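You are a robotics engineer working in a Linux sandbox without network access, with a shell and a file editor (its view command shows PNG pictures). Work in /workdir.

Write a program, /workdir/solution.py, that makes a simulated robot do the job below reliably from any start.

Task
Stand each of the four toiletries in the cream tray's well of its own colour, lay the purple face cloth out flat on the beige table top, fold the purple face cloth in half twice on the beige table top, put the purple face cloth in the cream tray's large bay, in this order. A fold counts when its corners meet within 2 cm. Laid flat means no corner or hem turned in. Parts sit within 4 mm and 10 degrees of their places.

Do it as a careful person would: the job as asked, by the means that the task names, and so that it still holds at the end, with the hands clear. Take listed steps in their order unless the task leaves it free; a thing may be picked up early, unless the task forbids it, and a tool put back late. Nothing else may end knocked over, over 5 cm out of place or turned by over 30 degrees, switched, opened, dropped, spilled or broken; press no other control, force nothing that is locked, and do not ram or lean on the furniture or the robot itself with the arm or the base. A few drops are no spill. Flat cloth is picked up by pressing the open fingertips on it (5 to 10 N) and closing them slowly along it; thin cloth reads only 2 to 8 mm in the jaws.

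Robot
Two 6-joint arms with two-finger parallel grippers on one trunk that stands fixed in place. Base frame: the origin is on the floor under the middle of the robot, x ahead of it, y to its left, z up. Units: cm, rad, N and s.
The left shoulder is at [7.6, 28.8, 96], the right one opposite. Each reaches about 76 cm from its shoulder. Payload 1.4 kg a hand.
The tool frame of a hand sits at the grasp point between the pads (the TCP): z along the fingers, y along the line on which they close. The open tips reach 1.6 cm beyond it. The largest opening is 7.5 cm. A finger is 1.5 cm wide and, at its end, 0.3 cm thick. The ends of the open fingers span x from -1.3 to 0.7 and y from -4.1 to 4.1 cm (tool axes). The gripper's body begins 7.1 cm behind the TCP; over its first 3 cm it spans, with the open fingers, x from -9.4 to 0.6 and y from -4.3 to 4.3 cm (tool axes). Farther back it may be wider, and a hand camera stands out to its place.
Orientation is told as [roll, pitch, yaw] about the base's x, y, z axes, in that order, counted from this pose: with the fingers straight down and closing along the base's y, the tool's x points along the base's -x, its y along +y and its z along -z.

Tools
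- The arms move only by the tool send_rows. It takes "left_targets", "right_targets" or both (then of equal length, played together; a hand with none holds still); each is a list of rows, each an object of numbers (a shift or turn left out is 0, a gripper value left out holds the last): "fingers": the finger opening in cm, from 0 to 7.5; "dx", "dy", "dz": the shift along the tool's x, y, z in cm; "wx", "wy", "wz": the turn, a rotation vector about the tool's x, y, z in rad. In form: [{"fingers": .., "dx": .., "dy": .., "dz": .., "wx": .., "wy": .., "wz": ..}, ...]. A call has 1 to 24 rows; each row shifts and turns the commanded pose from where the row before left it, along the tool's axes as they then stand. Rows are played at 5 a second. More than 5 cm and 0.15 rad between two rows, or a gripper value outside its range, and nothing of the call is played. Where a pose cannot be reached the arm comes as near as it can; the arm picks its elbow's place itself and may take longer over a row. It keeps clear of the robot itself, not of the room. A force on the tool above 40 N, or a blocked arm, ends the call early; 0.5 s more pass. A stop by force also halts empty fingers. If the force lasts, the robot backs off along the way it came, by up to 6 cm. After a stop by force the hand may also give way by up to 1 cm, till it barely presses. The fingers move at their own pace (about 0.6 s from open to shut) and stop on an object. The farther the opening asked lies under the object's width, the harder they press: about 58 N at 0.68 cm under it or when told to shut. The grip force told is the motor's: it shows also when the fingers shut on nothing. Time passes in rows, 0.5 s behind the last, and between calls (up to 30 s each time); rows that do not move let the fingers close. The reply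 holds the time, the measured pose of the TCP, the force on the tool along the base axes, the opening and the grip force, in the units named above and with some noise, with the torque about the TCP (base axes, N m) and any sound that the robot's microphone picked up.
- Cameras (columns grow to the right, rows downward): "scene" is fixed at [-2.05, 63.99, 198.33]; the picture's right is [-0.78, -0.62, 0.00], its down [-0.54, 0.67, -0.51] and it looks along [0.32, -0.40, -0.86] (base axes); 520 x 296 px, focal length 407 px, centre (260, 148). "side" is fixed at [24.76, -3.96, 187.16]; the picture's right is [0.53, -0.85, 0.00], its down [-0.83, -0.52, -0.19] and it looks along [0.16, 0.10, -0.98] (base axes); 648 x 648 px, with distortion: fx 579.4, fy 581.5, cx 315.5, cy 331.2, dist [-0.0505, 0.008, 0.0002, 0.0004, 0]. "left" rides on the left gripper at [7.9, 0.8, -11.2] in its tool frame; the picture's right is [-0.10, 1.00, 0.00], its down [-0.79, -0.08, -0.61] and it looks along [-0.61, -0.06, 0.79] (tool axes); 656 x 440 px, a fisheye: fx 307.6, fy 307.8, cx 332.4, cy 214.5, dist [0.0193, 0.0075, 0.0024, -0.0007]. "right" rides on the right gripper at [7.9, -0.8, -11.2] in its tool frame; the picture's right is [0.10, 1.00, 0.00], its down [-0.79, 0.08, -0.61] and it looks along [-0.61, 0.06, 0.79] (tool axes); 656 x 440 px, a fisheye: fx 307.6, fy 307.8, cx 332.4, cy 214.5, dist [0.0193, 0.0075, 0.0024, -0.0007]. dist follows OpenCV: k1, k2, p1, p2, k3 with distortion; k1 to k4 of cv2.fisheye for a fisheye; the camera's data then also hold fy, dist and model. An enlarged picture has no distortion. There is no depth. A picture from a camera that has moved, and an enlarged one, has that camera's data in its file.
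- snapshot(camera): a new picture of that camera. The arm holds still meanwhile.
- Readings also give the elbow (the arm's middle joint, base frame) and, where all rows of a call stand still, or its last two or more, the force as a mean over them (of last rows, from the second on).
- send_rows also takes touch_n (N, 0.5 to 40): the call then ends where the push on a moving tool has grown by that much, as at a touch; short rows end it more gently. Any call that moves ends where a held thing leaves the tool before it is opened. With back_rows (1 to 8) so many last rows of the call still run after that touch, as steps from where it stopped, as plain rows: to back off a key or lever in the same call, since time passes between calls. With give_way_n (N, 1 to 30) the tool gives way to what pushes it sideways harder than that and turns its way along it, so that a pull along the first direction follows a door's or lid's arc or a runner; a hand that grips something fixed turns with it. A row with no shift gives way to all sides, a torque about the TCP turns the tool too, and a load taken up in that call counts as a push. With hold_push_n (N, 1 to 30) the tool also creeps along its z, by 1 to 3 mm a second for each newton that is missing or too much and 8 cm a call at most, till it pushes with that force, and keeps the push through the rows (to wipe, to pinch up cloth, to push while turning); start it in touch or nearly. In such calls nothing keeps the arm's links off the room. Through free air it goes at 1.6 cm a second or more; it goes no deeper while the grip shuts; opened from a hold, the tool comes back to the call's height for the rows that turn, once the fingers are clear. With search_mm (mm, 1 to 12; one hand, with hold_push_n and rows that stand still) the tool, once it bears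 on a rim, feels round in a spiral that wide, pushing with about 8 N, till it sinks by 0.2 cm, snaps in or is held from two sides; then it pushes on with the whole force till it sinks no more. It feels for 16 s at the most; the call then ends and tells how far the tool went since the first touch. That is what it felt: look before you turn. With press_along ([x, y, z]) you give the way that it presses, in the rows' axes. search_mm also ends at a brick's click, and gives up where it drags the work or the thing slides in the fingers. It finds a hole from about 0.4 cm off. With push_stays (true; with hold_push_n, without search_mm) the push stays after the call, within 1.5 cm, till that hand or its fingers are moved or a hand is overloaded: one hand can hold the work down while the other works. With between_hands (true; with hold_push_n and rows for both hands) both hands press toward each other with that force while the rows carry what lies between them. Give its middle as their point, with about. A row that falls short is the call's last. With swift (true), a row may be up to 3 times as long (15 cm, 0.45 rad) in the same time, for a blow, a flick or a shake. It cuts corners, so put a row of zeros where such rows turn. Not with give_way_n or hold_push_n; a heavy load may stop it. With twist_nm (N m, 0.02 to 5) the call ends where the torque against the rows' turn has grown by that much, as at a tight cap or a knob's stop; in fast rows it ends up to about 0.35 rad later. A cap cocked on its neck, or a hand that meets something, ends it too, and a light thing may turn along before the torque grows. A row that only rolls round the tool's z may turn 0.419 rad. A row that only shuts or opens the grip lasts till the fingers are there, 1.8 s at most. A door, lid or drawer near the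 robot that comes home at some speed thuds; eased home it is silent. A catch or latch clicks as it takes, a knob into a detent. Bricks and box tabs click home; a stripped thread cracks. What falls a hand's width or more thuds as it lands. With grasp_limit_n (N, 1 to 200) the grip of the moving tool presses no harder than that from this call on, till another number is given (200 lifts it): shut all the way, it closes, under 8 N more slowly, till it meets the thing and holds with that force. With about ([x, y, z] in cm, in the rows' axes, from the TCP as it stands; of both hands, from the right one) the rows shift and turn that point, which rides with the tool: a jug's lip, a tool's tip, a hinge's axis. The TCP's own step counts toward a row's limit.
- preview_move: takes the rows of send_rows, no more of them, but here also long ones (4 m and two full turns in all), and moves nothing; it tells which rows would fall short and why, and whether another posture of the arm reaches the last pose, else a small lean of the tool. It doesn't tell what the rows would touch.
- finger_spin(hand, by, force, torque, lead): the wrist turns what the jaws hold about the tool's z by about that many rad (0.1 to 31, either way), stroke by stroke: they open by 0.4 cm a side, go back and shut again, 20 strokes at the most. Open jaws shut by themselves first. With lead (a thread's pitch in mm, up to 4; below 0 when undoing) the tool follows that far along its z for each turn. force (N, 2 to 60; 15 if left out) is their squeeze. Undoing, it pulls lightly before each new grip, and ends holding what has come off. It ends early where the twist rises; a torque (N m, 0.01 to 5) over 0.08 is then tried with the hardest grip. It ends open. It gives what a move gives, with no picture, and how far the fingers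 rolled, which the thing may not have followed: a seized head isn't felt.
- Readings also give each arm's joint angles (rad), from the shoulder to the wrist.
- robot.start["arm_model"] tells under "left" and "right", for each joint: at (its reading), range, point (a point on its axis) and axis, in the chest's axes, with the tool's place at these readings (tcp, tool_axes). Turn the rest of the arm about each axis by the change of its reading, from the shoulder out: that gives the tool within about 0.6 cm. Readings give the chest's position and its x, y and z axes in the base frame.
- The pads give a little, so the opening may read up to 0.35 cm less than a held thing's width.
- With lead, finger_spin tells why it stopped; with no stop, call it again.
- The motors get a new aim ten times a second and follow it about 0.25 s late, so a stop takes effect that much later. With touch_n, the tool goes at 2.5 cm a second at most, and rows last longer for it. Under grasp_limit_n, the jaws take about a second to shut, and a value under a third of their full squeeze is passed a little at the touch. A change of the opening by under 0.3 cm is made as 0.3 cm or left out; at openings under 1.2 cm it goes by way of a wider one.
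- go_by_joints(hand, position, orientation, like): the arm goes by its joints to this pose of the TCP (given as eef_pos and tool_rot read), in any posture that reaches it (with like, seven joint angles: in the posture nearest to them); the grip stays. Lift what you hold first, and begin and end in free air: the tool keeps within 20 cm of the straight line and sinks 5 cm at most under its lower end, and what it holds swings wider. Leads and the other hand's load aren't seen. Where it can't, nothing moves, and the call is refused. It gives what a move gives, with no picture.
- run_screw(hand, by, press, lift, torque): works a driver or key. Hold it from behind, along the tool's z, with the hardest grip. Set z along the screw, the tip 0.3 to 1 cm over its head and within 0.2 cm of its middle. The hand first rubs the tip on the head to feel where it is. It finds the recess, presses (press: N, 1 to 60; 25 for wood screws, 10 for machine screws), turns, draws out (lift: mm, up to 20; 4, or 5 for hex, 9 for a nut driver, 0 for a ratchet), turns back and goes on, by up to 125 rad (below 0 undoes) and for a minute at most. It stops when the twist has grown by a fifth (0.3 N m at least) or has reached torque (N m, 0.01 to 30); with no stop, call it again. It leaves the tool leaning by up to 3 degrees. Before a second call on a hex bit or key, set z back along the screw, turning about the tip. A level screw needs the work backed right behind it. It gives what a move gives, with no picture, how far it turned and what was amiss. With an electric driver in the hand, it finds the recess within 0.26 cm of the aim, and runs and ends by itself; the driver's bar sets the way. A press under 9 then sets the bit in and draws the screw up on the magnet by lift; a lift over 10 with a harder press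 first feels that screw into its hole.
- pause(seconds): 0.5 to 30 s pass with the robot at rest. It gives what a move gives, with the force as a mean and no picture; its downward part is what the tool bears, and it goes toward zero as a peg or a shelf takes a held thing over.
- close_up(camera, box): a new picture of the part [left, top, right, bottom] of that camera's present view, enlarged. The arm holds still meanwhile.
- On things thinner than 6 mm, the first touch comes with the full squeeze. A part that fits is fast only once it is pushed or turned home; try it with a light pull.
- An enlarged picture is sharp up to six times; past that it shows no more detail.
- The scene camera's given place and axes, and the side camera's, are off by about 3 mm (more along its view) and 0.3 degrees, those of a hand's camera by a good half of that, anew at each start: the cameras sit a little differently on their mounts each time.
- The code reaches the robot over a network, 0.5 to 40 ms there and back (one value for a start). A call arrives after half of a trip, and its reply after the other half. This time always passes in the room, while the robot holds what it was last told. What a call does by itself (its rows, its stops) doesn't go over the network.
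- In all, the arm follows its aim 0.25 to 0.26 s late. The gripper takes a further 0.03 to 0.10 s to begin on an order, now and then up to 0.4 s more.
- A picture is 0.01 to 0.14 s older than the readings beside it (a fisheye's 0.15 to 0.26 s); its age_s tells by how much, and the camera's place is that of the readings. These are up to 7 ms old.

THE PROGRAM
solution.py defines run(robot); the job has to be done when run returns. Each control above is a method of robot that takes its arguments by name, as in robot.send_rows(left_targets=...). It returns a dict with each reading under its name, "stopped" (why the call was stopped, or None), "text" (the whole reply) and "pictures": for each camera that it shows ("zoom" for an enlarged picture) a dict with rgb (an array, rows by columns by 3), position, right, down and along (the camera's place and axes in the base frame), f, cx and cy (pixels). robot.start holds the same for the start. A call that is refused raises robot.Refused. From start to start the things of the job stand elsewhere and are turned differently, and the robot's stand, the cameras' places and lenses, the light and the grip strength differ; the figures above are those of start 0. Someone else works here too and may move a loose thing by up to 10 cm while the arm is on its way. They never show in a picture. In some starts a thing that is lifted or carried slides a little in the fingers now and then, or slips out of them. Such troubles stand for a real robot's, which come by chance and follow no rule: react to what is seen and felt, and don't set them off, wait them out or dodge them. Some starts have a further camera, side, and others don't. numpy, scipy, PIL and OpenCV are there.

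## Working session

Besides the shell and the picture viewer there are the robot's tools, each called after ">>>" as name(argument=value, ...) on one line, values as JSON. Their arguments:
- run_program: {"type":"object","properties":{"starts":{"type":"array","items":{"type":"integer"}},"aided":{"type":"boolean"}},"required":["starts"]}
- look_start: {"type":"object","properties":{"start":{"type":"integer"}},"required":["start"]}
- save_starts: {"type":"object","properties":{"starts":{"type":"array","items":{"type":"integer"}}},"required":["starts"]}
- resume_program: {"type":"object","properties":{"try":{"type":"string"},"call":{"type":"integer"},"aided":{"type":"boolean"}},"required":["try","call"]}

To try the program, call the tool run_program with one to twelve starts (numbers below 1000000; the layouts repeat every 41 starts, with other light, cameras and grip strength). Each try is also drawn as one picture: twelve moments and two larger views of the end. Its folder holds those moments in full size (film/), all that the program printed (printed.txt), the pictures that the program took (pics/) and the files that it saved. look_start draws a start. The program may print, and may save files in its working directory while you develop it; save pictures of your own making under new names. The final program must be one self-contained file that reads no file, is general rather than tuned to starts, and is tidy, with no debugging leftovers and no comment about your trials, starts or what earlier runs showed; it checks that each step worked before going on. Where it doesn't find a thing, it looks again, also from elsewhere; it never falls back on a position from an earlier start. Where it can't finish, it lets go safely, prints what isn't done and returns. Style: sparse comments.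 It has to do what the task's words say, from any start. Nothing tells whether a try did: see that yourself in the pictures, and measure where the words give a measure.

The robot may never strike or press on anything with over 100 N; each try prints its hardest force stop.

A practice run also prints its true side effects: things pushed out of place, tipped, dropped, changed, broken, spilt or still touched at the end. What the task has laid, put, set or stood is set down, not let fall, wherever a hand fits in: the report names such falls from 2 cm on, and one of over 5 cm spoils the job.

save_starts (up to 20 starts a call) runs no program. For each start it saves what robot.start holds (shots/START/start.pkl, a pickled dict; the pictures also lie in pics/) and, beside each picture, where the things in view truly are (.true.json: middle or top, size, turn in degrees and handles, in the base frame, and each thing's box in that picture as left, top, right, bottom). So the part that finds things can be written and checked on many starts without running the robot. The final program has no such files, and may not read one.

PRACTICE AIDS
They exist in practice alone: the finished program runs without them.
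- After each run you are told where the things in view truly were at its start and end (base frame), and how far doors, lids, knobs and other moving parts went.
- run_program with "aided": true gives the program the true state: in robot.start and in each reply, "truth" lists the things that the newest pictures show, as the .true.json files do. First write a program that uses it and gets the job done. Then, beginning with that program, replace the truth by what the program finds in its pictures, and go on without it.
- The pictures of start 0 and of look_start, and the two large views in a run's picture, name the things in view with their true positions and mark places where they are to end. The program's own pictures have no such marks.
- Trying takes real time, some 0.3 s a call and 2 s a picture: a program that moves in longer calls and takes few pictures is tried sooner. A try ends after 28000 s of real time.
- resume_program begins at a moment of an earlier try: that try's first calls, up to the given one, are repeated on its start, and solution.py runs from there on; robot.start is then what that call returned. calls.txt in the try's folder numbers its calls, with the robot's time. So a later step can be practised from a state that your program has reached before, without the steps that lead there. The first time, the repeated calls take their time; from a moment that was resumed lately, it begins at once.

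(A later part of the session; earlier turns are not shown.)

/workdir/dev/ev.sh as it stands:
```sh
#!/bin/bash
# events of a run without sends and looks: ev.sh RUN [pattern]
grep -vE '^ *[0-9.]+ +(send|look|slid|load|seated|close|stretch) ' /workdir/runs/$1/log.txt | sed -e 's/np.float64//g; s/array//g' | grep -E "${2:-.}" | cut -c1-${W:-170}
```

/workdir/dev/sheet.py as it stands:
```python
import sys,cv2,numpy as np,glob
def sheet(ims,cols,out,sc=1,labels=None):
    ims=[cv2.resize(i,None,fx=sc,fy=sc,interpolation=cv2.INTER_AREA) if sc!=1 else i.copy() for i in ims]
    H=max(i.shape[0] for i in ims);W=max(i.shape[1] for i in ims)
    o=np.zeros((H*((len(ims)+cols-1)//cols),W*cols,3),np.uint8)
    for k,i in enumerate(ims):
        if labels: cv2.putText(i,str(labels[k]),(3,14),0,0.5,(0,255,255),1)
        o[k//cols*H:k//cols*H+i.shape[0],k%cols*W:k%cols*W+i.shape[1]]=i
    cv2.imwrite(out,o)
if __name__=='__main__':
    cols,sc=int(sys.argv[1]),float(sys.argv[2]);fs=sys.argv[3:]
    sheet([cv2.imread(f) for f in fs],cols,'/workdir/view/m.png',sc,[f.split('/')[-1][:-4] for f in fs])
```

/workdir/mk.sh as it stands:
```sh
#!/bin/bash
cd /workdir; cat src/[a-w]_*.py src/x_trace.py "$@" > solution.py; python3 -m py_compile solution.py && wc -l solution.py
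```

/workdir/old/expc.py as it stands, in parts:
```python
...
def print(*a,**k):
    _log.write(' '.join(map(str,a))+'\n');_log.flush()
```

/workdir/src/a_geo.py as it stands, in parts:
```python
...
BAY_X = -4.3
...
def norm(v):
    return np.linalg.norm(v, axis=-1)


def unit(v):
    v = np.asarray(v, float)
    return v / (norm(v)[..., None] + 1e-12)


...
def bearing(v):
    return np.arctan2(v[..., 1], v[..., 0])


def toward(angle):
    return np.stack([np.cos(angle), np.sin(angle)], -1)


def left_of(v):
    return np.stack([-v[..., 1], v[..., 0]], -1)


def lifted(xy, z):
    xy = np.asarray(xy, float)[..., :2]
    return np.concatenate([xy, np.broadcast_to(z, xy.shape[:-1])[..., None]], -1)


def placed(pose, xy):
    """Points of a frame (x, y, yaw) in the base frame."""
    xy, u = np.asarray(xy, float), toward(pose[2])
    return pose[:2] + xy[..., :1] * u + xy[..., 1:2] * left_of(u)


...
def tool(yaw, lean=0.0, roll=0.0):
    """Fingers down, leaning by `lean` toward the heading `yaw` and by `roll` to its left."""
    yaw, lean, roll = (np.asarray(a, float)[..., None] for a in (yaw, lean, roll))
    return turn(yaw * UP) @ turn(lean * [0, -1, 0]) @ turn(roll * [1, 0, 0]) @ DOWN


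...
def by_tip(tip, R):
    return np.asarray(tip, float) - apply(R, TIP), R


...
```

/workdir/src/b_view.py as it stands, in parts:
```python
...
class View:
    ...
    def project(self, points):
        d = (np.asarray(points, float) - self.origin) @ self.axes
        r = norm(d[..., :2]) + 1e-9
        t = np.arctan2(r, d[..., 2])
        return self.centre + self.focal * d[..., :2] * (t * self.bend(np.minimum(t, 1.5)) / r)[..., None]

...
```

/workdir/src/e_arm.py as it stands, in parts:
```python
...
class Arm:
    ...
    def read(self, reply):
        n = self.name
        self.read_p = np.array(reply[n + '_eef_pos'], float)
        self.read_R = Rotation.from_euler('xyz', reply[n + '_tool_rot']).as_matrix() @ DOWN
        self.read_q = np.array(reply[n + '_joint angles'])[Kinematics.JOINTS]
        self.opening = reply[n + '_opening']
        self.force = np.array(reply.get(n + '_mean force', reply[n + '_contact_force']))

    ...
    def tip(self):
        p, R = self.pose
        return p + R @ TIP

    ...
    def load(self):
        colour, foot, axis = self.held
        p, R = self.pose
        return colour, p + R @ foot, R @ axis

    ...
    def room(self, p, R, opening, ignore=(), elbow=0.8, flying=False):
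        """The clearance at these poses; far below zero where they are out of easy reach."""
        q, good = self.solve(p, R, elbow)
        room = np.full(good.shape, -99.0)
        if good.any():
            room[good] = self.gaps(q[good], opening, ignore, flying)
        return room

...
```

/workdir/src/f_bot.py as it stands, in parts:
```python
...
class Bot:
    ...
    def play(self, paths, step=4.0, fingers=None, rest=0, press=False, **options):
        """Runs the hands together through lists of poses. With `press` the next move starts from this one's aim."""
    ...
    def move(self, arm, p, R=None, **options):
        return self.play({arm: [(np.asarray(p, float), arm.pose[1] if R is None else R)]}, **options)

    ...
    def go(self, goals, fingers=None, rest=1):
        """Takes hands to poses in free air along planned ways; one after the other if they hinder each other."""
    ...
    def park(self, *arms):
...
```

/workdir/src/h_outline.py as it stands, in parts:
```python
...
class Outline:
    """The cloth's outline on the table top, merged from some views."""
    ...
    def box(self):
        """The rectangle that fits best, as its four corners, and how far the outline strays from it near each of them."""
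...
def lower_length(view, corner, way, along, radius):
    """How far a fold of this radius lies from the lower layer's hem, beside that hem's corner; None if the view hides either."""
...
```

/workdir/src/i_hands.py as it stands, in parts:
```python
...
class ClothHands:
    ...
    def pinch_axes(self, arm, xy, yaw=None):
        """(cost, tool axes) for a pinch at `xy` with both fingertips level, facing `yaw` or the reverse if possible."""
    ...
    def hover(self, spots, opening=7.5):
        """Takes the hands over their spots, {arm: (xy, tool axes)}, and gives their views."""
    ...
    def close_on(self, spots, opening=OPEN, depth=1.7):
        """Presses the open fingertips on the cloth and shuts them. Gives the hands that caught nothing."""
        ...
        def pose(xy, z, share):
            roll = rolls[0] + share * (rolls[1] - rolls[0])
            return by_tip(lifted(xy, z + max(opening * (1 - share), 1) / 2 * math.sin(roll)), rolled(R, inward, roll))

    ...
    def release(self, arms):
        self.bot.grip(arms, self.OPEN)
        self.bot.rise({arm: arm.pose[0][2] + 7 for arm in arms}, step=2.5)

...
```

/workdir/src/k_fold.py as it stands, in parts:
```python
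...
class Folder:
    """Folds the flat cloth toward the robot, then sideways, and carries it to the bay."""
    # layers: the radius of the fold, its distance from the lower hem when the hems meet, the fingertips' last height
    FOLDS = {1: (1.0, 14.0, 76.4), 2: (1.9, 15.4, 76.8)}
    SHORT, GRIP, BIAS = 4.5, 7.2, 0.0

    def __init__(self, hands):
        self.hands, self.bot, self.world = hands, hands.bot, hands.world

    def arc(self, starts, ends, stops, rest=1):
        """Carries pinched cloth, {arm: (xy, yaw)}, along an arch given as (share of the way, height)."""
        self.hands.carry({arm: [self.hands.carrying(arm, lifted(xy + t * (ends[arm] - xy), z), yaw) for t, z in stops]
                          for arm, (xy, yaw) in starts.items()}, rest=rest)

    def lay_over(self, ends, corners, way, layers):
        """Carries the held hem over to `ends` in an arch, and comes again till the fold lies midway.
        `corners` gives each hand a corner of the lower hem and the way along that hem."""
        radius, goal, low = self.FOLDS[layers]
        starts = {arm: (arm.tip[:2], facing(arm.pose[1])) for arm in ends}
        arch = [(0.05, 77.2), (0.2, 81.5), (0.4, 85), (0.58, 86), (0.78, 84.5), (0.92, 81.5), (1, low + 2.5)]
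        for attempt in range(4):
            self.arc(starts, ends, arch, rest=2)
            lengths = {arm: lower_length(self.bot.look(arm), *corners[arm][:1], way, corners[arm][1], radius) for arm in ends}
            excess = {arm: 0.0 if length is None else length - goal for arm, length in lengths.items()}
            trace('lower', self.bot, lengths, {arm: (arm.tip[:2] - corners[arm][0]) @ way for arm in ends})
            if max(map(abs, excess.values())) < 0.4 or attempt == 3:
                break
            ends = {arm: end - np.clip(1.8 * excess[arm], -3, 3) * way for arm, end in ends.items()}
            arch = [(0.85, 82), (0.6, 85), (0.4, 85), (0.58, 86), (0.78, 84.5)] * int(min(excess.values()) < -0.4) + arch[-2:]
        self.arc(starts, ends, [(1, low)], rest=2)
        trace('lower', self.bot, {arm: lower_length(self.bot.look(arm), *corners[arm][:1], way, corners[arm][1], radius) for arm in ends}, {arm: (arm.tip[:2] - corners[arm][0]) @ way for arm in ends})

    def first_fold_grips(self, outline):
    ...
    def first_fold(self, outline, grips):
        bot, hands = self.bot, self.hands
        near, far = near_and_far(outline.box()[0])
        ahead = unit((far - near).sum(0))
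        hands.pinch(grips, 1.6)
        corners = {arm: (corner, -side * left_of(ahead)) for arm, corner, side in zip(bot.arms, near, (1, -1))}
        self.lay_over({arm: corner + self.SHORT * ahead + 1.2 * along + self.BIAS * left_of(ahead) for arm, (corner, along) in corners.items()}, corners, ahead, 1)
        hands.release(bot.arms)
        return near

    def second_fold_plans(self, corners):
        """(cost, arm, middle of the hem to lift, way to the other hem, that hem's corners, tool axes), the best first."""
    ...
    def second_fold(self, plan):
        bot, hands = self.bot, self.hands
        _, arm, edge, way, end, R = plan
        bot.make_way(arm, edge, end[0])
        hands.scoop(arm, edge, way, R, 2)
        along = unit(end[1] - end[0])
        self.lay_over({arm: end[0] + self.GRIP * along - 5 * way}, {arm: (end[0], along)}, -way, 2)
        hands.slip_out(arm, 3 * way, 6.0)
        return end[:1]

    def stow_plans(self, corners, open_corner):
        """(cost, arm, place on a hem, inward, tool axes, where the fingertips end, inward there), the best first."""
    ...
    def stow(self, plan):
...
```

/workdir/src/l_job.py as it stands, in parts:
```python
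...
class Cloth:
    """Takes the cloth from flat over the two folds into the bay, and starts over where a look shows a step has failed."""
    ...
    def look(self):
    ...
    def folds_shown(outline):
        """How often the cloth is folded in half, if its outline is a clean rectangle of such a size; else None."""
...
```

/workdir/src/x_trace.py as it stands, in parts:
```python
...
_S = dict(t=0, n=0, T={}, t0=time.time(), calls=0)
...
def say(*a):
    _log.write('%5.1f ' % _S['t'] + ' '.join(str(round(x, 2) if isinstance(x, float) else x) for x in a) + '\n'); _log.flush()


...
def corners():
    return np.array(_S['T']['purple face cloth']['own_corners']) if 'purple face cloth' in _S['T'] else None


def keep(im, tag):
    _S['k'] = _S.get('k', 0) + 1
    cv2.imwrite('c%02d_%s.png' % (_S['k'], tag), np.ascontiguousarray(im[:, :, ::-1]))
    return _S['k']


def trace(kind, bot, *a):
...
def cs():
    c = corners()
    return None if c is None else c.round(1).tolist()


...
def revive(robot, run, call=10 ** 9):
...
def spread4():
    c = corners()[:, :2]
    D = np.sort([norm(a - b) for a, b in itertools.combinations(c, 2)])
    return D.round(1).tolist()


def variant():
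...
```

```bash
cd /workdir && sed -i 's/2: (1.9, 15.4, 76.8)/2: (1.9, 15.0, 76.8)/' src/k_fold.py && cat >> src/x_trace.py <<'EOF'


def layers(order, way):
    """corners L1..L4 relative to L1: (u away from the robot, v outward, z)"""
    c = corners()[list(order)]; d = c[:, :2] - c[0, :2]; u = left_of(way) * np.sign(left_of(way)[0])
    return 'L1', c[0].round(1).tolist(), 'L2..4', np.c_[d @ u, d @ way, c[:, 2]][1:].round(1).tolist(), 'spread', spread4()[-1]
EOF
cat > src/y_lab.py <<'EOF'


def run(robot):
    bot = revive(robot, '034_start6', 11); L, Rr = bot.arms
    cloth = Cloth(bot, np.array([35.5, 0.0])); hands, folder = cloth.hands, cloth.folder
    o = Outline.__new__(Outline); o.ring = pickle.load(open('/workdir/runs/034_start6/o01.pkl', 'rb'))['ring']
    order = (2, 1, 0, 3)
    try:
        plans = [p for p in folder.second_fold_plans(o.box()[0]) if p[3][1] < 0]; way = plans[0][3]; arm = plans[0][1]
        folder.second_fold(plans[0]); bot.look(arm); say('F2', _S['calls'], *layers(order, way))
        bot.park(L)
        arm = Rr
        for pull in (2.0, 2.0):
            c = corners()[3]; inward = unit(np.array([1.0, 0]) - way); xy = c[:2] + 3.2 * inward
            cost, R = hands.pinch_axes(arm, xy, bearing(inward) + np.pi / 2)
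            hands.hover({arm: (xy, R)}); say('before', _S['calls'], *layers(order, way))
            bot.play({arm: [by_tip(lifted(xy, 79.0), R)]}, step=2.5, fingers=3.5, rest=1)
            hands.close_on({arm: (xy, R)})
            bot.move(arm, *by_tip(lifted(xy, 78), R), step=1.5, rest=1); bot.look(arm); say('lifted', arm.opening, *layers(order, way))
            bot.move(arm, *by_tip(lifted(xy + pull * way, 78), R), step=1.0, rest=2); bot.look(arm); say('pulled', arm.opening, *layers(order, way))
            hands.release([arm]); bot.look(arm); say('after', _S['calls'], *layers(order, way))
    except Exception:
        print(traceback.format_exc()[-300:])
EOF
./mk.sh src/y_lab.py
```

```text
2390 solution.py
```

>>> resume_program(try="034_start6", call=222, aided=true)

```text
start 6: the program ran to its end; ended at 425 s after 43 calls; force stops 0; side effects: none; picture: runs/035_start6/film.png
truly, at the start (base frame, cm): cream shower kit tray middle [43.0, 37.5, 75.7], turned -79.0 degrees; shower gel bottle middle [40.8, -32.5, 79.8], turned -90.0 degrees; shampoo bottle middle [40.9, -24.5, 79.3], turned -90.0 degrees; hand cream jar middle [32.9, -24.4, 76.9], turned -90.0 degrees; deodorant stick middle [32.8, -32.4, 78.1], turned -90.0 degrees; purple face cloth middle [61.6, -26.5, 75.9], its own corners [[61.2, -25.7, 74.2], [68.8, -16.4, 74.3], [60.4, -35.8, 74.3], [46.8, -27.6, 74.4]], 36% lying open; beige table top top [59.5, 18.0, 74.0], turned -90.0 degrees; cream tray's large bay top [42.2, 41.7, 74.4], turned -79.0 degrees; glass cleaner trigger middle [39.4, -58.6, 108.2], turned to -0.0 degrees (shut 0.0, open 20.0); glass cleaner spray middle [42.8, -59.0, 99.0], turned -6.0 degrees; descaler trigger middle [40.1, -69.2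, 108.2], turned to -0.0 degrees (shut 0.0, open 20.0); descaler spray middle [43.4, -68.5, 99.0], turned 13.0 degrees; sanitiser trigger middle [52.4, -57.8, 108.2], turned to -0.0 degrees (shut 0.0, open 20.0); sanitiser spray middle [55.8, -58.1, 99.0], turned -5.0 degrees; red toiletry tray middle [36.9, -28.5, 74.6], turned -90.0 degrees; degreaser trigger middle [53.0, -67.6, 108.2], turned to -0.0 degrees (shut 0.0, open 20.0)
truly, at the end (base frame, cm): cream shower kit tray middle [43.0, 37.5, 75.7], turned -79.0 degrees; shower gel bottle middle [55.9, 29.8, 79.8], turned 4.0 degrees; shampoo bottle middle [48.6, 28.3, 79.3], turned -9.0 degrees; hand cream jar middle [41.2, 27.0, 76.9], turned -91.0 degrees; deodorant stick middle [33.6, 25.6, 78.1], turned -1.0 degrees; purple face cloth middle [33.2, -9.0, 75.3], its own corners [[28.6, -17.4, 75.4], [28.0, -17.0, 74.9], [28.8, -16.9, 74.3], [26.1, -16.1, 75.9]], 27% lying open; beige table top top [59.5, 18.0, 74.0], turned -90.0 degrees; cream tray's large bay top [42.2, 41.7, 74.4], turned -79.0 degrees; red toiletry tray middle [36.9, -28.5, 74.6], turned -90.0 degrees
truly, parts that move: glass cleaner trigger turns from 0 (shut) to 20 (open) degrees: -0 at the start, -0 to -0 on the way, -0 at the end; descaler trigger turns from 0 (shut) to 20 (open) degrees: -0 at the start, -0 to -0 on the way, -0 at the end; sanitiser trigger turns from 0 (shut) to 20 (open) degrees: -0 at the start, -0 to -0 on the way, -0 at the end; degreaser trigger turns from 0 (shut) to 20 (open) degrees: -0 at the start, -0 to -0 on the way, -0 at the end
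```

```bash
cd /workdir; for r in $(ls runs | tail -1); do echo $r; W=260 dev/ev.sh $r; done
```

```text
035_start6
379.3  SCOOP left 0.44 shift 0.01 facing 4 lean 0 [-1.  4. 14.] [[27.8, 14.5, 75.4], [28.1, -13.3, 75.9], [28.9, -14.1, 74.4], [27.8, 14.5, 74.6]]
383.5  LOWER 9 [('l', 13.92, 4.8, 0.44)] view 2 [[28.0, -10.5, 80.5], [28.2, -13.4, 76.0], [28.9, -14.1, 74.4], [28.6, -6.9, 79.4]]
388.0  LOWER 11 [('l', 15.3, 6.6, 0.42)] view 3 [[28.0, -8.7, 80.7], [28.2, -13.4, 76.0], [28.9, -14.1, 74.4], [29.3, -3.5, 79.3]]
389.7  LOWER 13 [('l', 15.32, 6.4, 0.42)] view 4 [[28.9, -11.1, 79.3], [28.2, -13.4, 76.0], [28.9, -14.1, 74.5], [28.9, -7.5, 80.4]]
392.4 F2 16 L1 [28.9, -14.2, 74.4] L2..4 [[-0.7, -0.7, 75.9], [0.1, 0.1, 76.1], [-1.7, -2.3, 75.9]] spread 3.0
401.5 before 19 L1 [28.9, -14.2, 74.4] L2..4 [[-0.7, -0.7, 75.9], [0.1, 0.1, 76.1], [-1.7, -2.3, 75.9]] spread 3.0
407.0  PINCH [('r', 0.52, [0.7, 1.1, 74.8], [-1.0, -3.0, 20.0], -43, 0)]
408.5 lifted 0.42 L1 [29.1, -14.1, 74.5] L2..4 [[-0.8, -0.4, 75.7], [-0.2, 0.3, 75.9], [-0.2, -3.7, 76.1]] spread 4.0
410.3 pulled 0.42 L1 [29.1, -14.2, 74.5] L2..4 [[-0.8, -0.4, 75.6], [-0.2, 0.2, 75.7], [-0.2, -2.0, 76.3]] spread 2.2
412.9 after 30 L1 [29.1, -14.2, 74.4] L2..4 [[-0.9, -0.4, 75.5], [-0.2, 0.3, 75.5], [-2.3, -1.5, 75.4]] spread 2.8
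414.3 before 32 L1 [29.1, -14.2, 74.4] L2..4 [[-0.9, -0.4, 75.5], [-0.2, 0.3, 75.5], [-2.3, -1.5, 75.4]] spread 2.8
419.4  PINCH [('r', 0.7, [1.0, 1.4, 74.7], [-1.0, -4.0, 20.0], -43, 0)]
421.0 lifted 0.68 L1 [28.2, -14.9, 74.4] L2..4 [[-0.2, -1.8, 76.5], [0.9, -1.7, 77.8], [-0.4, -2.9, 76.9]] spread 3.0
422.8 pulled 0.68 L1 [28.7, -16.7, 74.5] L2..4 [[-0.4, -1.6, 76.6], [0.7, -1.7, 77.9], [-0.6, -2.7, 77.1]] spread 2.8
425.3 after 43 L1 [28.8, -16.9, 74.3] L2..4 [[-0.8, 0.0, 74.9], [-0.2, 0.5, 75.4], [-2.6, -1.0, 75.9]] spread 2.8
```

```bash
cd /workdir
python3 - <<'EOF'
s=open('src/k_fold.py').read()
s=s.replace("def lay_over(self, ends, corners, way, layers):","def lay_over(self, ends, corners, way, layers, extra=None):")
s=s.replace("length - goal for arm, length","length - goal - (extra[arm] if extra else 0) for arm, length")
s=s.replace("""        self.lay_over({arm: corner + self.SHORT * ahead + 1.2 * along + self.BIAS * left_of(ahead) for arm, (corner, along) in corners.items()}, corners, ahead, 1)
""","""        extra, inset = dict(zip(bot.arms, self.EXTRA)), dict(zip(bot.arms, self.INSET))
        self.lay_over({arm: corner + (self.SHORT + 2 * extra[arm]) * ahead + inset[arm] * along for arm, (corner, along) in corners.items()}, corners, ahead, 1, extra)
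""")
s=s.replace("SHORT, GRIP, BIAS = 4.5, 7.2, 0.0","SHORT, GRIP, EXTRA, INSET, BEFORE = 4.3, 7.2, (0, 0), (1.2, 1.2), 6.0")
s=s.replace("end[0] + self.GRIP * along - 5 * way","end[0] + self.GRIP * along - self.BEFORE * way")
s=s.replace("""        self.arc(starts, ends, [(1, low)], rest=2)
        trace('lower', self.bot, {arm: lower_length(self.bot.look(arm), *corners[arm][:1], way, corners[arm][1], radius) for arm in ends}, {arm: (arm.tip[:2] - corners[arm][0]) @ way for arm in ends})
""","""        self.arc(starts, ends, [(1, low + self.DROP[layers])])
""").replace("    SHORT, GRIP,","    DROP = {1: 1.2, 2: 0}\n    SHORT, GRIP,")
s=s.replace("np.clip(1.8 * excess[arm], -3, 3)","np.clip(1.5 * excess[arm], -3, 3)").replace("2: (1.9, 15.0, 76.8)","2: (1.9, 15.1, 76.8)")
open('src/k_fold.py','w').write(s)
EOF
cat > src/y_lab.py <<'EOF'


def run(robot):
    bot = revive(robot, '030_start6', 14); L, Rr = bot.arms
    cloth = Cloth(bot, np.array([42.5, 1.0])); hands, folder = cloth.hands, cloth.folder
    o = Outline.__new__(Outline); o.ring = pickle.load(open('/workdir/runs/030_start6/o01.pkl', 'rb'))['ring']
    folder.EXTRA, folder.INSET = (-0.35, 0.3), (3.0, 0.7)
    order = (2, 1, 0, 3)
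    try:
        hands.pinch = lambda *a: None
        folder.first_fold(o, None)
        cloth.centre = cloth.centre - [7, 0]
        o = cloth.look(); say('F1', _S['calls'], cs()); cloth.folds_shown(o)
        plans = [p for p in folder.second_fold_plans(o.box()[0]) if p[3][1] < 0]; way = plans[0][3]; arm = plans[0][1]
        folder.second_fold(plans[0]); bot.look(arm); say('F2', _S['calls'], *layers(order, way))
    except Exception:
        print(traceback.format_exc()[-300:])
EOF
./mk.sh src/y_lab.py
```

```text
2385 solution.py
```

>>> resume_program(try="030_start6", call=211, aided=true)

```text
start 6: the program ran to its end; ended at 393 s after 31 calls; force stops 0; side effects: none; picture: runs/036_start6/film.png
truly, at the start (base frame, cm): cream shower kit tray middle [43.0, 37.5, 75.7], turned -79.0 degrees; shower gel bottle middle [40.8, -32.5, 79.8], turned -90.0 degrees; shampoo bottle middle [40.9, -24.5, 79.3], turned -90.0 degrees; hand cream jar middle [32.9, -24.4, 76.9], turned -90.0 degrees; deodorant stick middle [32.8, -32.4, 78.1], turned -90.0 degrees; purple face cloth middle [61.6, -26.5, 75.9], its own corners [[61.2, -25.7, 74.2], [68.8, -16.4, 74.3], [60.4, -35.8, 74.3], [46.8, -27.6, 74.4]], 36% lying open; beige table top top [59.5, 18.0, 74.0], turned -90.0 degrees; cream tray's large bay top [42.2, 41.7, 74.4], turned -79.0 degrees; glass cleaner trigger middle [39.4, -58.6, 108.2], turned to -0.0 degrees (shut 0.0, open 20.0); glass cleaner spray middle [42.8, -59.0, 99.0], turned -6.0 degrees; descaler trigger middle [40.1, -69.2, 108.2], turned to -0.0 degrees (shut 0.0, open 20.0); descaler spray middle [43.4, -68.5, 99.0], turned 13.0 degrees; sanitiser trigger middle [52.4, -57.8, 108.2], turned to -0.0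 degrees (shut 0.0, open 20.0); sanitiser spray middle [55.8, -58.1, 99.0], turned -5.0 degrees; red toiletry tray middle [36.9, -28.5, 74.6], turned -90.0 degrees; degreaser trigger middle [53.0, -67.6, 108.2], turned to -0.0 degrees (shut 0.0, open 20.0)
truly, at the end (base frame, cm): cream shower kit tray middle [43.0, 37.5, 75.7], turned -79.0 degrees; shower gel bottle middle [55.9, 29.8, 79.8], turned 4.0 degrees; shampoo bottle middle [48.6, 28.3, 79.3], turned -9.0 degrees; hand cream jar middle [41.2, 27.0, 76.9], turned -91.0 degrees; deodorant stick middle [33.6, 25.6, 78.1], turned -1.0 degrees; purple face cloth middle [35.3, -7.7, 75.2], its own corners [[29.7, -15.6, 75.5], [28.2, -15.0, 75.7], [28.2, -14.4, 74.5], [29.5, -14.2, 76.6]], 27% lying open; beige table top top [59.5, 18.0, 74.0], turned -90.0 degrees; cream tray's large bay top [42.2, 41.7, 74.4], turned -79.0 degrees; red toiletry tray middle [36.9, -28.5, 74.6], turned -90.0 degrees; glass cleaner trigger middle [39.4, -58.6, 108.2], turned to -0.0 degrees (shut 0.0, open 20.0); glass cleaner spray middle [42.8, -59.0, 99.0], turned -6.0 degrees; descaler spray middle [43.4, -68.5, 99.0], turned 13.0 degrees; sanitiser trigger middle [52.4, -57.8, 108.2], turned to -0.0 degrees (shut 0.0, open 20.0); sanitiser spray middle [55.8, -58.1, 99.0], turned -5.0 degrees; degreaser trigger middle [53.0, -67.6, 108.2], turned to -0.0 degrees (shut 0.0, open 20.0); toilet gel bottle middle [44.7, -78.9, 97.4], turned 15.0 degrees
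truly, parts that move: glass cleaner trigger turns from 0 (shut) to 20 (open) degrees: -0 at the start, -0 to -0 on the way, -0 at the end; descaler trigger turns from 0 (shut) to 20 (open) degrees: -0 at the start, -0 to -0 on the way, -0 at the end; sanitiser trigger turns from 0 (shut) to 20 (open) degrees: -0 at the start, -0 to -0 on the way, -0 at the end; degreaser trigger turns from 0 (shut) to 20 (open) degrees: -0 at the start, -0 to -0 on the way, -0 at the end
```

```bash
cd /workdir; for r in $(ls runs | tail -1); do echo $r; W=260 dev/ev.sh $r; done
```

```text
036_start6
359.9  LOWER 3 [('l', 14.25, 3.0, 0.26), ('r', 14.27, 4.4, 0.31)] view 2 [[31.7, 12.0, 77.1], [33.4, -14.1, 77.0], [28.3, -15.1, 74.5], [28.2, 14.3, 74.9]]
362.4  LOWER 6 [('l', 14.17, 2.0, 0.26), ('r', 14.36, 4.0, 0.31)] view 4 [[30.7, 12.0, 77.2], [33.0, -14.0, 77.2], [28.2, -15.2, 74.5], [28.2, 14.2, 74.9]]
364.7  LOWER 9 [('l', 14.08, 1.2, 0.26), ('r', 14.34, 4.0, 0.31)] view 6 [[30.0, 11.9, 77.3], [33.0, -13.9, 77.1], [28.2, -15.2, 74.5], [28.2, 14.2, 74.9]]
367.1  LOWER 12 [('l', 13.92, 0.8, 0.26), ('r', 14.31, 3.8, 0.31)] view 8 [[29.6, 11.8, 77.3], [32.8, -14.0, 76.9], [28.2, -15.2, 74.5], [28.2, 14.2, 74.9]]
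373.8 OUTLINE 1 seen 1.0 area 0.54 open 0.51 [[27.1, 12.9, 75.4], [28.1, -15.8, 75.7], [28.2, -15.1, 74.5], [28.2, 14.2, 74.8]] call 18
373.8 F1 18 [[27.1, 12.9, 75.4], [28.1, -15.8, 75.7], [28.2, -15.1, 74.5], [28.2, 14.2, 74.8]]
373.8 shape 18 [15.26 15.58 29.76 30.63] [0.46 0.91 0.74 0.32] 0.54
385.2  SCOOP left 0.47 shift -0.03 facing 2 lean 0 [-2.  3. 11.] [[27.9, 13.0, 75.6], [28.2, -15.0, 75.7], [28.2, -14.4, 74.5], [29.7, 14.1, 74.6]]
389.4  LOWER 27 [('l', 15.12, 6.5, 0.44)] view 12 [[29.4, -13.9, 78.8], [28.2, -15.0, 75.8], [28.2, -14.4, 74.5], [29.9, -7.3, 79.1]]
393.4 F2 31 L1 [28.2, -14.4, 74.5] L2..4 [[-0.0, 0.6, 75.7], [1.5, 1.2, 75.5], [1.3, -0.2, 76.6]] spread 1.9
```

```bash
cd /workdir
cat > src/y_lab.py <<'EOF'


def run(robot):
    bot = revive(robot, '036_start6', 31); L, Rr = bot.arms
    cloth = Cloth(bot, np.array([35.5, -7.0])); hands, folder = cloth.hands, cloth.folder
    c = np.array([28.2, -15.2, 75.5])
    try:
        bot.park(L); arm = Rr
        for n, (yaw, lean, back) in enumerate([(0.78, 0.0, -3), (0.78, 0.3, 0), (1.4, 0.3, 0), (0.1, 0.0, 0), (0.78, 0.5, 3)]):
            R = tool(yaw, lean); p, R = by_tip(lifted(c[:2] - back * toward(yaw), 81 if n < 4 else 83), R)
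            say('room', arm.room(p, R, 7.5))
            try:
                bot.go({arm: (p, R)}, fingers=7.5, rest=2)
            except Trouble as e:
                say(e); continue
            v = bot.look(arm); uv = v.project(c); h = 4.5 * v.focal[0] / norm(c - v.origin)
            t = time.time()
            z = robot.close_up(camera=arm.name, box=[int(uv[0] - h), int(uv[1] - h), int(uv[0] + h), int(uv[1] + h)])['pictures']['zoom']
            say({k: (x.shape if k == 'rgb' else x) for k, x in z.items()}, time.time() - t, v.origin, v.read_origin, v.read_axes.T.tolist())
            keep(z['rgb'], 'z')
    except Exception:
        print(traceback.format_exc()[-300:])
EOF
./mk.sh src/y_lab.py
```

```text
2390 solution.py
```

>>> resume_program(try="036_start6", call=242, aided=true)

```text
start 6: the program ran to its end; ended at 415 s after 16 calls; force stops 0; side effects: none; picture: runs/037_start6/film.png
truly, at the start (base frame, cm): cream shower kit tray middle [43.0, 37.5, 75.7], turned -79.0 degrees; shower gel bottle middle [40.8, -32.5, 79.8], turned -90.0 degrees; shampoo bottle middle [40.9, -24.5, 79.3], turned -90.0 degrees; hand cream jar middle [32.9, -24.4, 76.9], turned -90.0 degrees; deodorant stick middle [32.8, -32.4, 78.1], turned -90.0 degrees; purple face cloth middle [61.6, -26.5, 75.9], its own corners [[61.2, -25.7, 74.2], [68.8, -16.4, 74.3], [60.4, -35.8, 74.3], [46.8, -27.6, 74.4]], 36% lying open; beige table top top [59.5, 18.0, 74.0], turned -90.0 degrees; cream tray's large bay top [42.2, 41.7, 74.4], turned -79.0 degrees; glass cleaner trigger middle [39.4, -58.6, 108.2], turned to -0.0 degrees (shut 0.0, open 20.0); glass cleaner spray middle [42.8, -59.0, 99.0], turned -6.0 degrees; descaler trigger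 middle [40.1, -69.2, 108.2], turned to -0.0 degrees (shut 0.0, open 20.0); descaler spray middle [43.4, -68.5, 99.0], turned 13.0 degrees; sanitiser trigger middle [52.4, -57.8, 108.2], turned to -0.0 degrees (shut 0.0, open 20.0); sanitiser spray middle [55.8, -58.1, 99.0], turned -5.0 degrees; red toiletry tray middle [36.9, -28.5, 74.6], turned -90.0 degrees; degreaser trigger middle [53.0, -67.6, 108.2], turned to -0.0 degrees (shut 0.0, open 20.0)
truly, at the end (base frame, cm): cream shower kit tray middle [43.0, 37.5, 75.7], turned -79.0 degrees; shower gel bottle middle [55.9, 29.8, 79.8], turned 4.0 degrees; shampoo bottle middle [48.6, 28.3, 79.3], turned -9.0 degrees; hand cream jar middle [41.2, 27.0, 76.9], turned -91.0 degrees; deodorant stick middle [33.6, 25.6, 78.1], turned -1.0 degrees; purple face cloth middle [35.3, -7.7, 75.2], its own corners [[29.7, -15.6, 75.5], [28.2, -15.0, 75.7], [28.2, -14.4, 74.5], [29.5, -14.2, 76.6]], 27% lying open; beige table top top [59.5, 18.0, 74.0], turned -90.0 degrees; cream tray's large bay top [42.2, 41.7, 74.4], turned -79.0 degrees; red toiletry tray middle [36.9, -28.5, 74.6], turned -90.0 degrees
truly, parts that move: glass cleaner trigger turns from 0 (shut) to 20 (open) degrees: -0 at the start, -0 to -0 on the way, -0 at the end; descaler trigger turns from 0 (shut) to 20 (open) degrees: -0 at the start, -0 to -0 on the way, -0 at the end; sanitiser trigger turns from 0 (shut) to 20 (open) degrees: -0 at the start, -0 to -0 on the way, -0 at the end; degreaser trigger turns from 0 (shut) to 20 (open) degrees: -0 at the start, -0 to -0 on the way, -0 at the end
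```

```bash
cd /workdir; for r in $(ls runs | tail -1); do echo $r; W=600 dev/ev.sh $r | head -5; python3 dev/sheet.py 3 0.75 runs/$r/c*_z.png; done
```

```text
037_start6
398.9 room 7.143863330404362
403.2 {'position': ([ 24.2 , -18.8 ,  93.95]), 'right': ([-0.74,  0.67, -0.01]), 'down': ([0.52, 0.57, 0.64]), 'along': ([ 0.44,  0.46, -0.77]), 'f': 1168.1, 'cx': 306.7, 'cy': 841.1, 'age_s': 0.182, 'rgb': (656, 656, 3)} 1.67 [ 24.92 -19.55  94.24] [ 24.2  -18.8   93.95] [[-0.7381, 0.6747, -0.0116], [0.5151, 0.5745, 0.6361], [0.4359, 0.4634, -0.7715]]
403.2 room 3.707790576072087
405.3 {'position': ([ 19.92, -23.28,  90.53]), 'right': ([-0.73,  0.68, -0.03]), 'down': ([0.36, 0.43, 0.83]), 'along': ([ 0.58,  0.6 , -0.56]), 'f': 1219.5, 'cx': 299.8, 'cy': 733.2, 'age_s': 0.2, 'rgb': (656, 656, 3)} 1.57 [ 20.53 -24.06  90.66] [ 19.92 -23.28  90.53] [[-0.733, 0.6795, -0.0313], [0.3617, 0.4283, 0.8281], [0.5761, 0.5957, -0.5596]]
405.3 room 6.481239027516959
```

View /workdir/view/m.png

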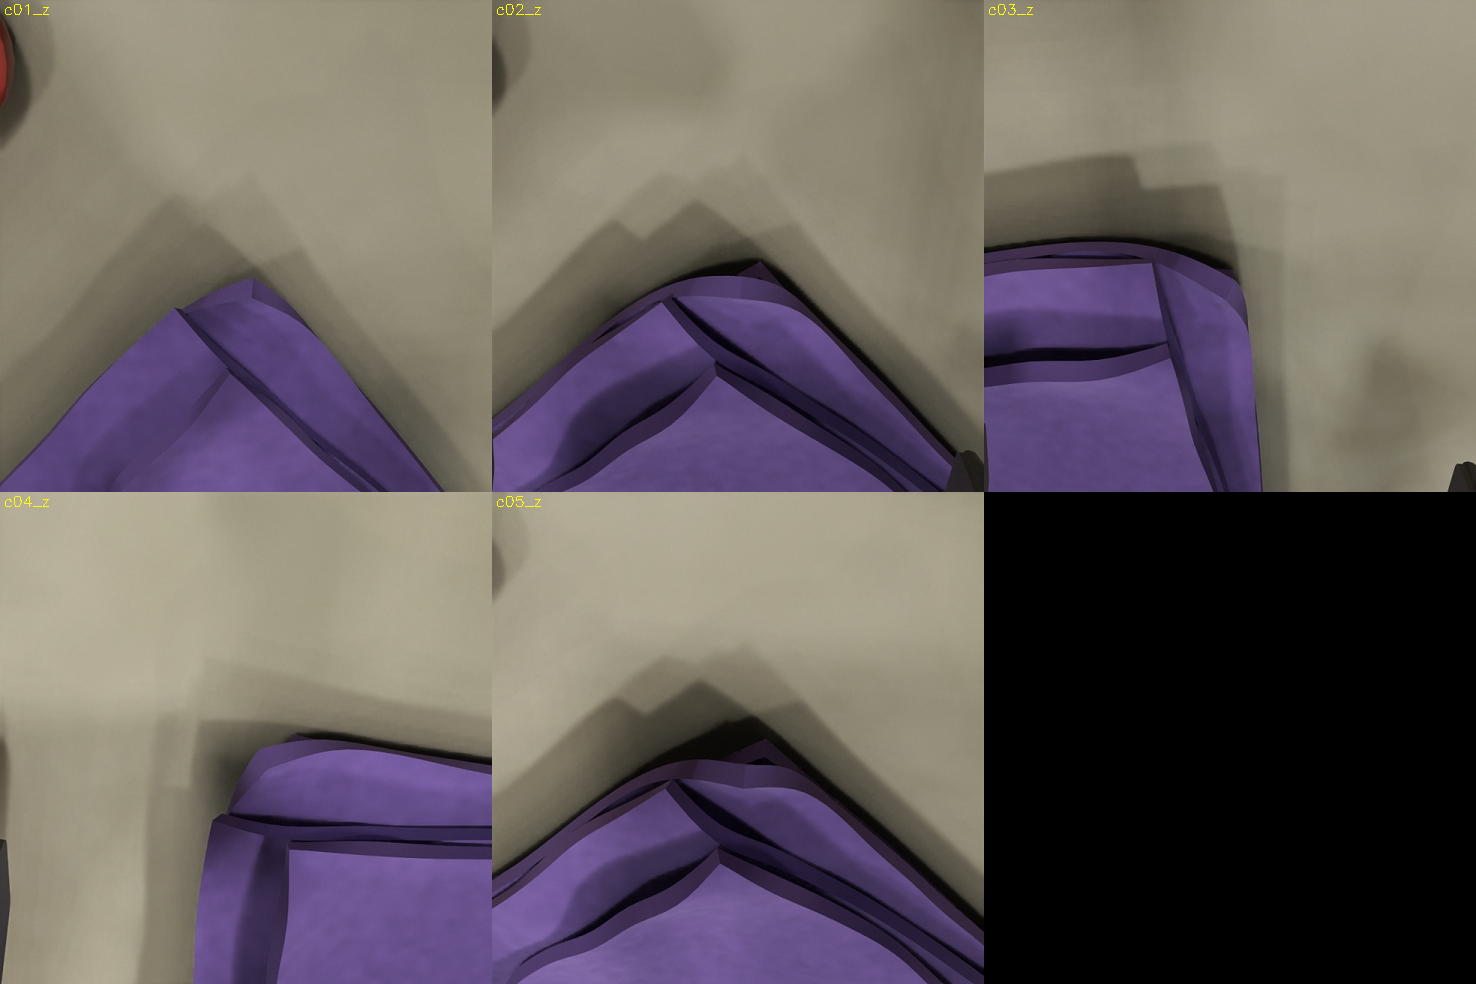

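```bash
cd /workdir && rm -rf view/lock*
cat >> src/x_trace.py <<'EOF'


def zoom_dump(bot, arm, view, c, half=4.5, tag='z'):
    uv = view.project(c); h = half * view.focal[0] / norm(c - view.origin)
    box = np.clip([uv[0] - h, uv[1] - h, uv[0] + h, uv[1] + h], 0, [656, 440] * 2).astype(int).tolist()
    z = bot.robot.close_up(camera=arm.name, box=box)['pictures']['zoom']
    _S['k'] = _S.get('k', 0) + 1
    pickle.dump(dict(rgb=cv2.imencode('.png', z['rgb'][:, :, ::-1])[1], f=z['f'], cx=z['cx'], cy=z['cy'], origin=view.origin, axes=view.axes, C=corners(), at=c, tint=view.tint, tag=tag, view=_S['n']), open('z%02d.pkl' % _S['k'], 'wb'))
    return z


def own(order):
    """like layers, in the frame of the stack's own lower sheet is not known: distances only"""
    c = corners()[list(order)]
    return {'%d%d' % (i + 1, j + 1): round(float(norm(c[i, :2] - c[j, :2])), 1) for i, j in itertools.combinations(range(4), 2)}, c.round(1).tolist()
EOF
cat > src/y_lab.py <<'EOF'


def run(robot):
    k = variant()
    bot = revive(robot, '036_start6', 31); L, Rr = bot.arms
    cloth = Cloth(bot, np.array([35.5, -7.0])); hands, folder = cloth.hands, cloth.folder
    order = (2, 1, 0, 3)
    try:
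        o = cloth.look(); box = o.box()[0]; cloth.folds_shown(o)
        plans = folder.stow_plans(box, np.array([28, -15.0])) + folder.stow_plans(box, np.array([43, 0.0]))
        want = [[0, 1], [1, 0], [0, -1], [-1, 0]][k]
        say([(round(p[0], 2), p[1].name, p[3].round(1).tolist(), p[6].round(1).tolist()) for p in plans])
        plan = [p for p in plans if p[3] @ want > 0.8][0]
        folder.stow(plan)
        cloth.centre = placed(bot.world.pose('kit'), [BAY_X, 0]); o = cloth.look(); cloth.folds_shown(o)
        say('END', want, *own(order))
    except Exception:
        print(traceback.format_exc()[-300:])
EOF
./mk.sh src/y_lab.py
```

```text
2401 solution.py
```

>>> resume_program(try="036_start6", call=242, aided=true)

```text
start 6: the program ran to its end; ended at 398 s after 3 calls; force stops 0; side effects: none; picture: runs/038_start6/film.png
truly, at the start (base frame, cm): cream shower kit tray middle [43.0, 37.5, 75.7], turned -79.0 degrees; shower gel bottle middle [40.8, -32.5, 79.8], turned -90.0 degrees; shampoo bottle middle [40.9, -24.5, 79.3], turned -90.0 degrees; hand cream jar middle [32.9, -24.4, 76.9], turned -90.0 degrees; deodorant stick middle [32.8, -32.4, 78.1], turned -90.0 degrees; purple face cloth middle [61.6, -26.5, 75.9], its own corners [[61.2, -25.7, 74.2], [68.8, -16.4, 74.3], [60.4, -35.8, 74.3], [46.8, -27.6, 74.4]], 36% lying open; beige table top top [59.5, 18.0, 74.0], turned -90.0 degrees; cream tray's large bay top [42.2, 41.7, 74.4], turned -79.0 degrees; glass cleaner trigger middle [39.4, -58.6, 108.2], turned to -0.0 degrees (shut 0.0, open 20.0); glass cleaner spray middle [42.8, -59.0, 99.0], turned -6.0 degrees; descaler trigger middle [40.1, -69.2, 108.2], turned to -0.0 degrees (shut 0.0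, open 20.0); descaler spray middle [43.4, -68.5, 99.0], turned 13.0 degrees; sanitiser trigger middle [52.4, -57.8, 108.2], turned to -0.0 degrees (shut 0.0, open 20.0); sanitiser spray middle [55.8, -58.1, 99.0], turned -5.0 degrees; red toiletry tray middle [36.9, -28.5, 74.6], turned -90.0 degrees; degreaser trigger middle [53.0, -67.6, 108.2], turned to -0.0 degrees (shut 0.0, open 20.0)
truly, at the end (base frame, cm): cream shower kit tray middle [43.0, 37.5, 75.7], turned -79.0 degrees; shower gel bottle middle [55.9, 29.8, 79.8], turned 4.0 degrees; shampoo bottle middle [48.6, 28.3, 79.3], turned -9.0 degrees; hand cream jar middle [41.2, 27.0, 76.9], turned -91.0 degrees; deodorant stick middle [33.6, 25.6, 78.1], turned -1.0 degrees; purple face cloth middle [35.3, -7.7, 75.2], its own corners [[29.7, -15.6, 75.5], [28.2, -15.0, 75.7], [28.2, -14.4, 74.5], [29.5, -14.2, 76.6]], 27% lying open; beige table top top [59.5, 18.0, 74.0], turned -90.0 degrees; cream tray's large bay top [42.2, 41.7, 74.4], turned -79.0 degrees; red toiletry tray middle [36.9, -28.5, 74.6], turned -90.0 degrees; glass cleaner trigger middle [39.4, -58.6, 108.2], turned to -0.0 degrees (shut 0.0, open 20.0); glass cleaner spray middle [42.8, -59.0, 99.0], turned -6.0 degrees
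truly, parts that move: glass cleaner trigger turns from 0 (shut) to 20 (open) degrees: -0 at the start, -0 to -0 on the way, -0 at the end; descaler trigger turns from 0 (shut) to 20 (open) degrees: -0 at the start, -0 to -0 on the way, -0 at the end; sanitiser trigger turns from 0 (shut) to 20 (open) degrees: -0 at the start, -0 to -0 on the way, -0 at the end; degreaser trigger turns from 0 (shut) to 20 (open) degrees: -0 at the start, -0 to -0 on the way, -0 at the end
Traceback (most recent call last):
  File "solution.py", line 2396, in run
    plan = [p for p in plans if p[3] @ want > 0.8][0]
           ~~~~~~~~~~~~~~~~~~~~~~~~~~~~~~~~~~~~~~~^^^
IndexError: list index out of range
```

```bash
cd /workdir; for r in $(ls runs | tail -1); do echo $r; W=400 dev/ev.sh $r; done
```

```text
038_start6
397.2 OUTLINE 1 seen 1.0 area 0.29 open 0.27 [[29.7, -15.6, 75.5], [28.2, -15.0, 75.7], [28.2, -14.4, 74.5], [29.5, -14.2, 76.6]] call 3
397.2 shape 3 [14.5  15.47 16.19 17.27] [1.28 0.73 1.02 1.05] 0.29
397.2 [((0.63), 'left', [1.0, 0.0], [1.0, 0.2]), ((0.63), 'left', [1.0, 0.0], [-1.0, -0.2]), ((1.31), 'left', [1.0, 0.0], [-0.2, 1.0]), ((0.69), 'left', [0.0, -1.0], [1.0, 0.2]), ((0.69), 'left', [0.0, -1.0], [-1.0, -0.2]), ((1.2), 'left', [-1.0, -0.1], [-1.0, -0.2]), ((1.2), 'left', [-1.0, -0.1], [1.0, 0.2]), ((1.38), 'left', [0.0, -1.0], [0.2, -1.0]), ((1.88), 'left', [-1.0, -0.1], [0.2, -1.0])]
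```

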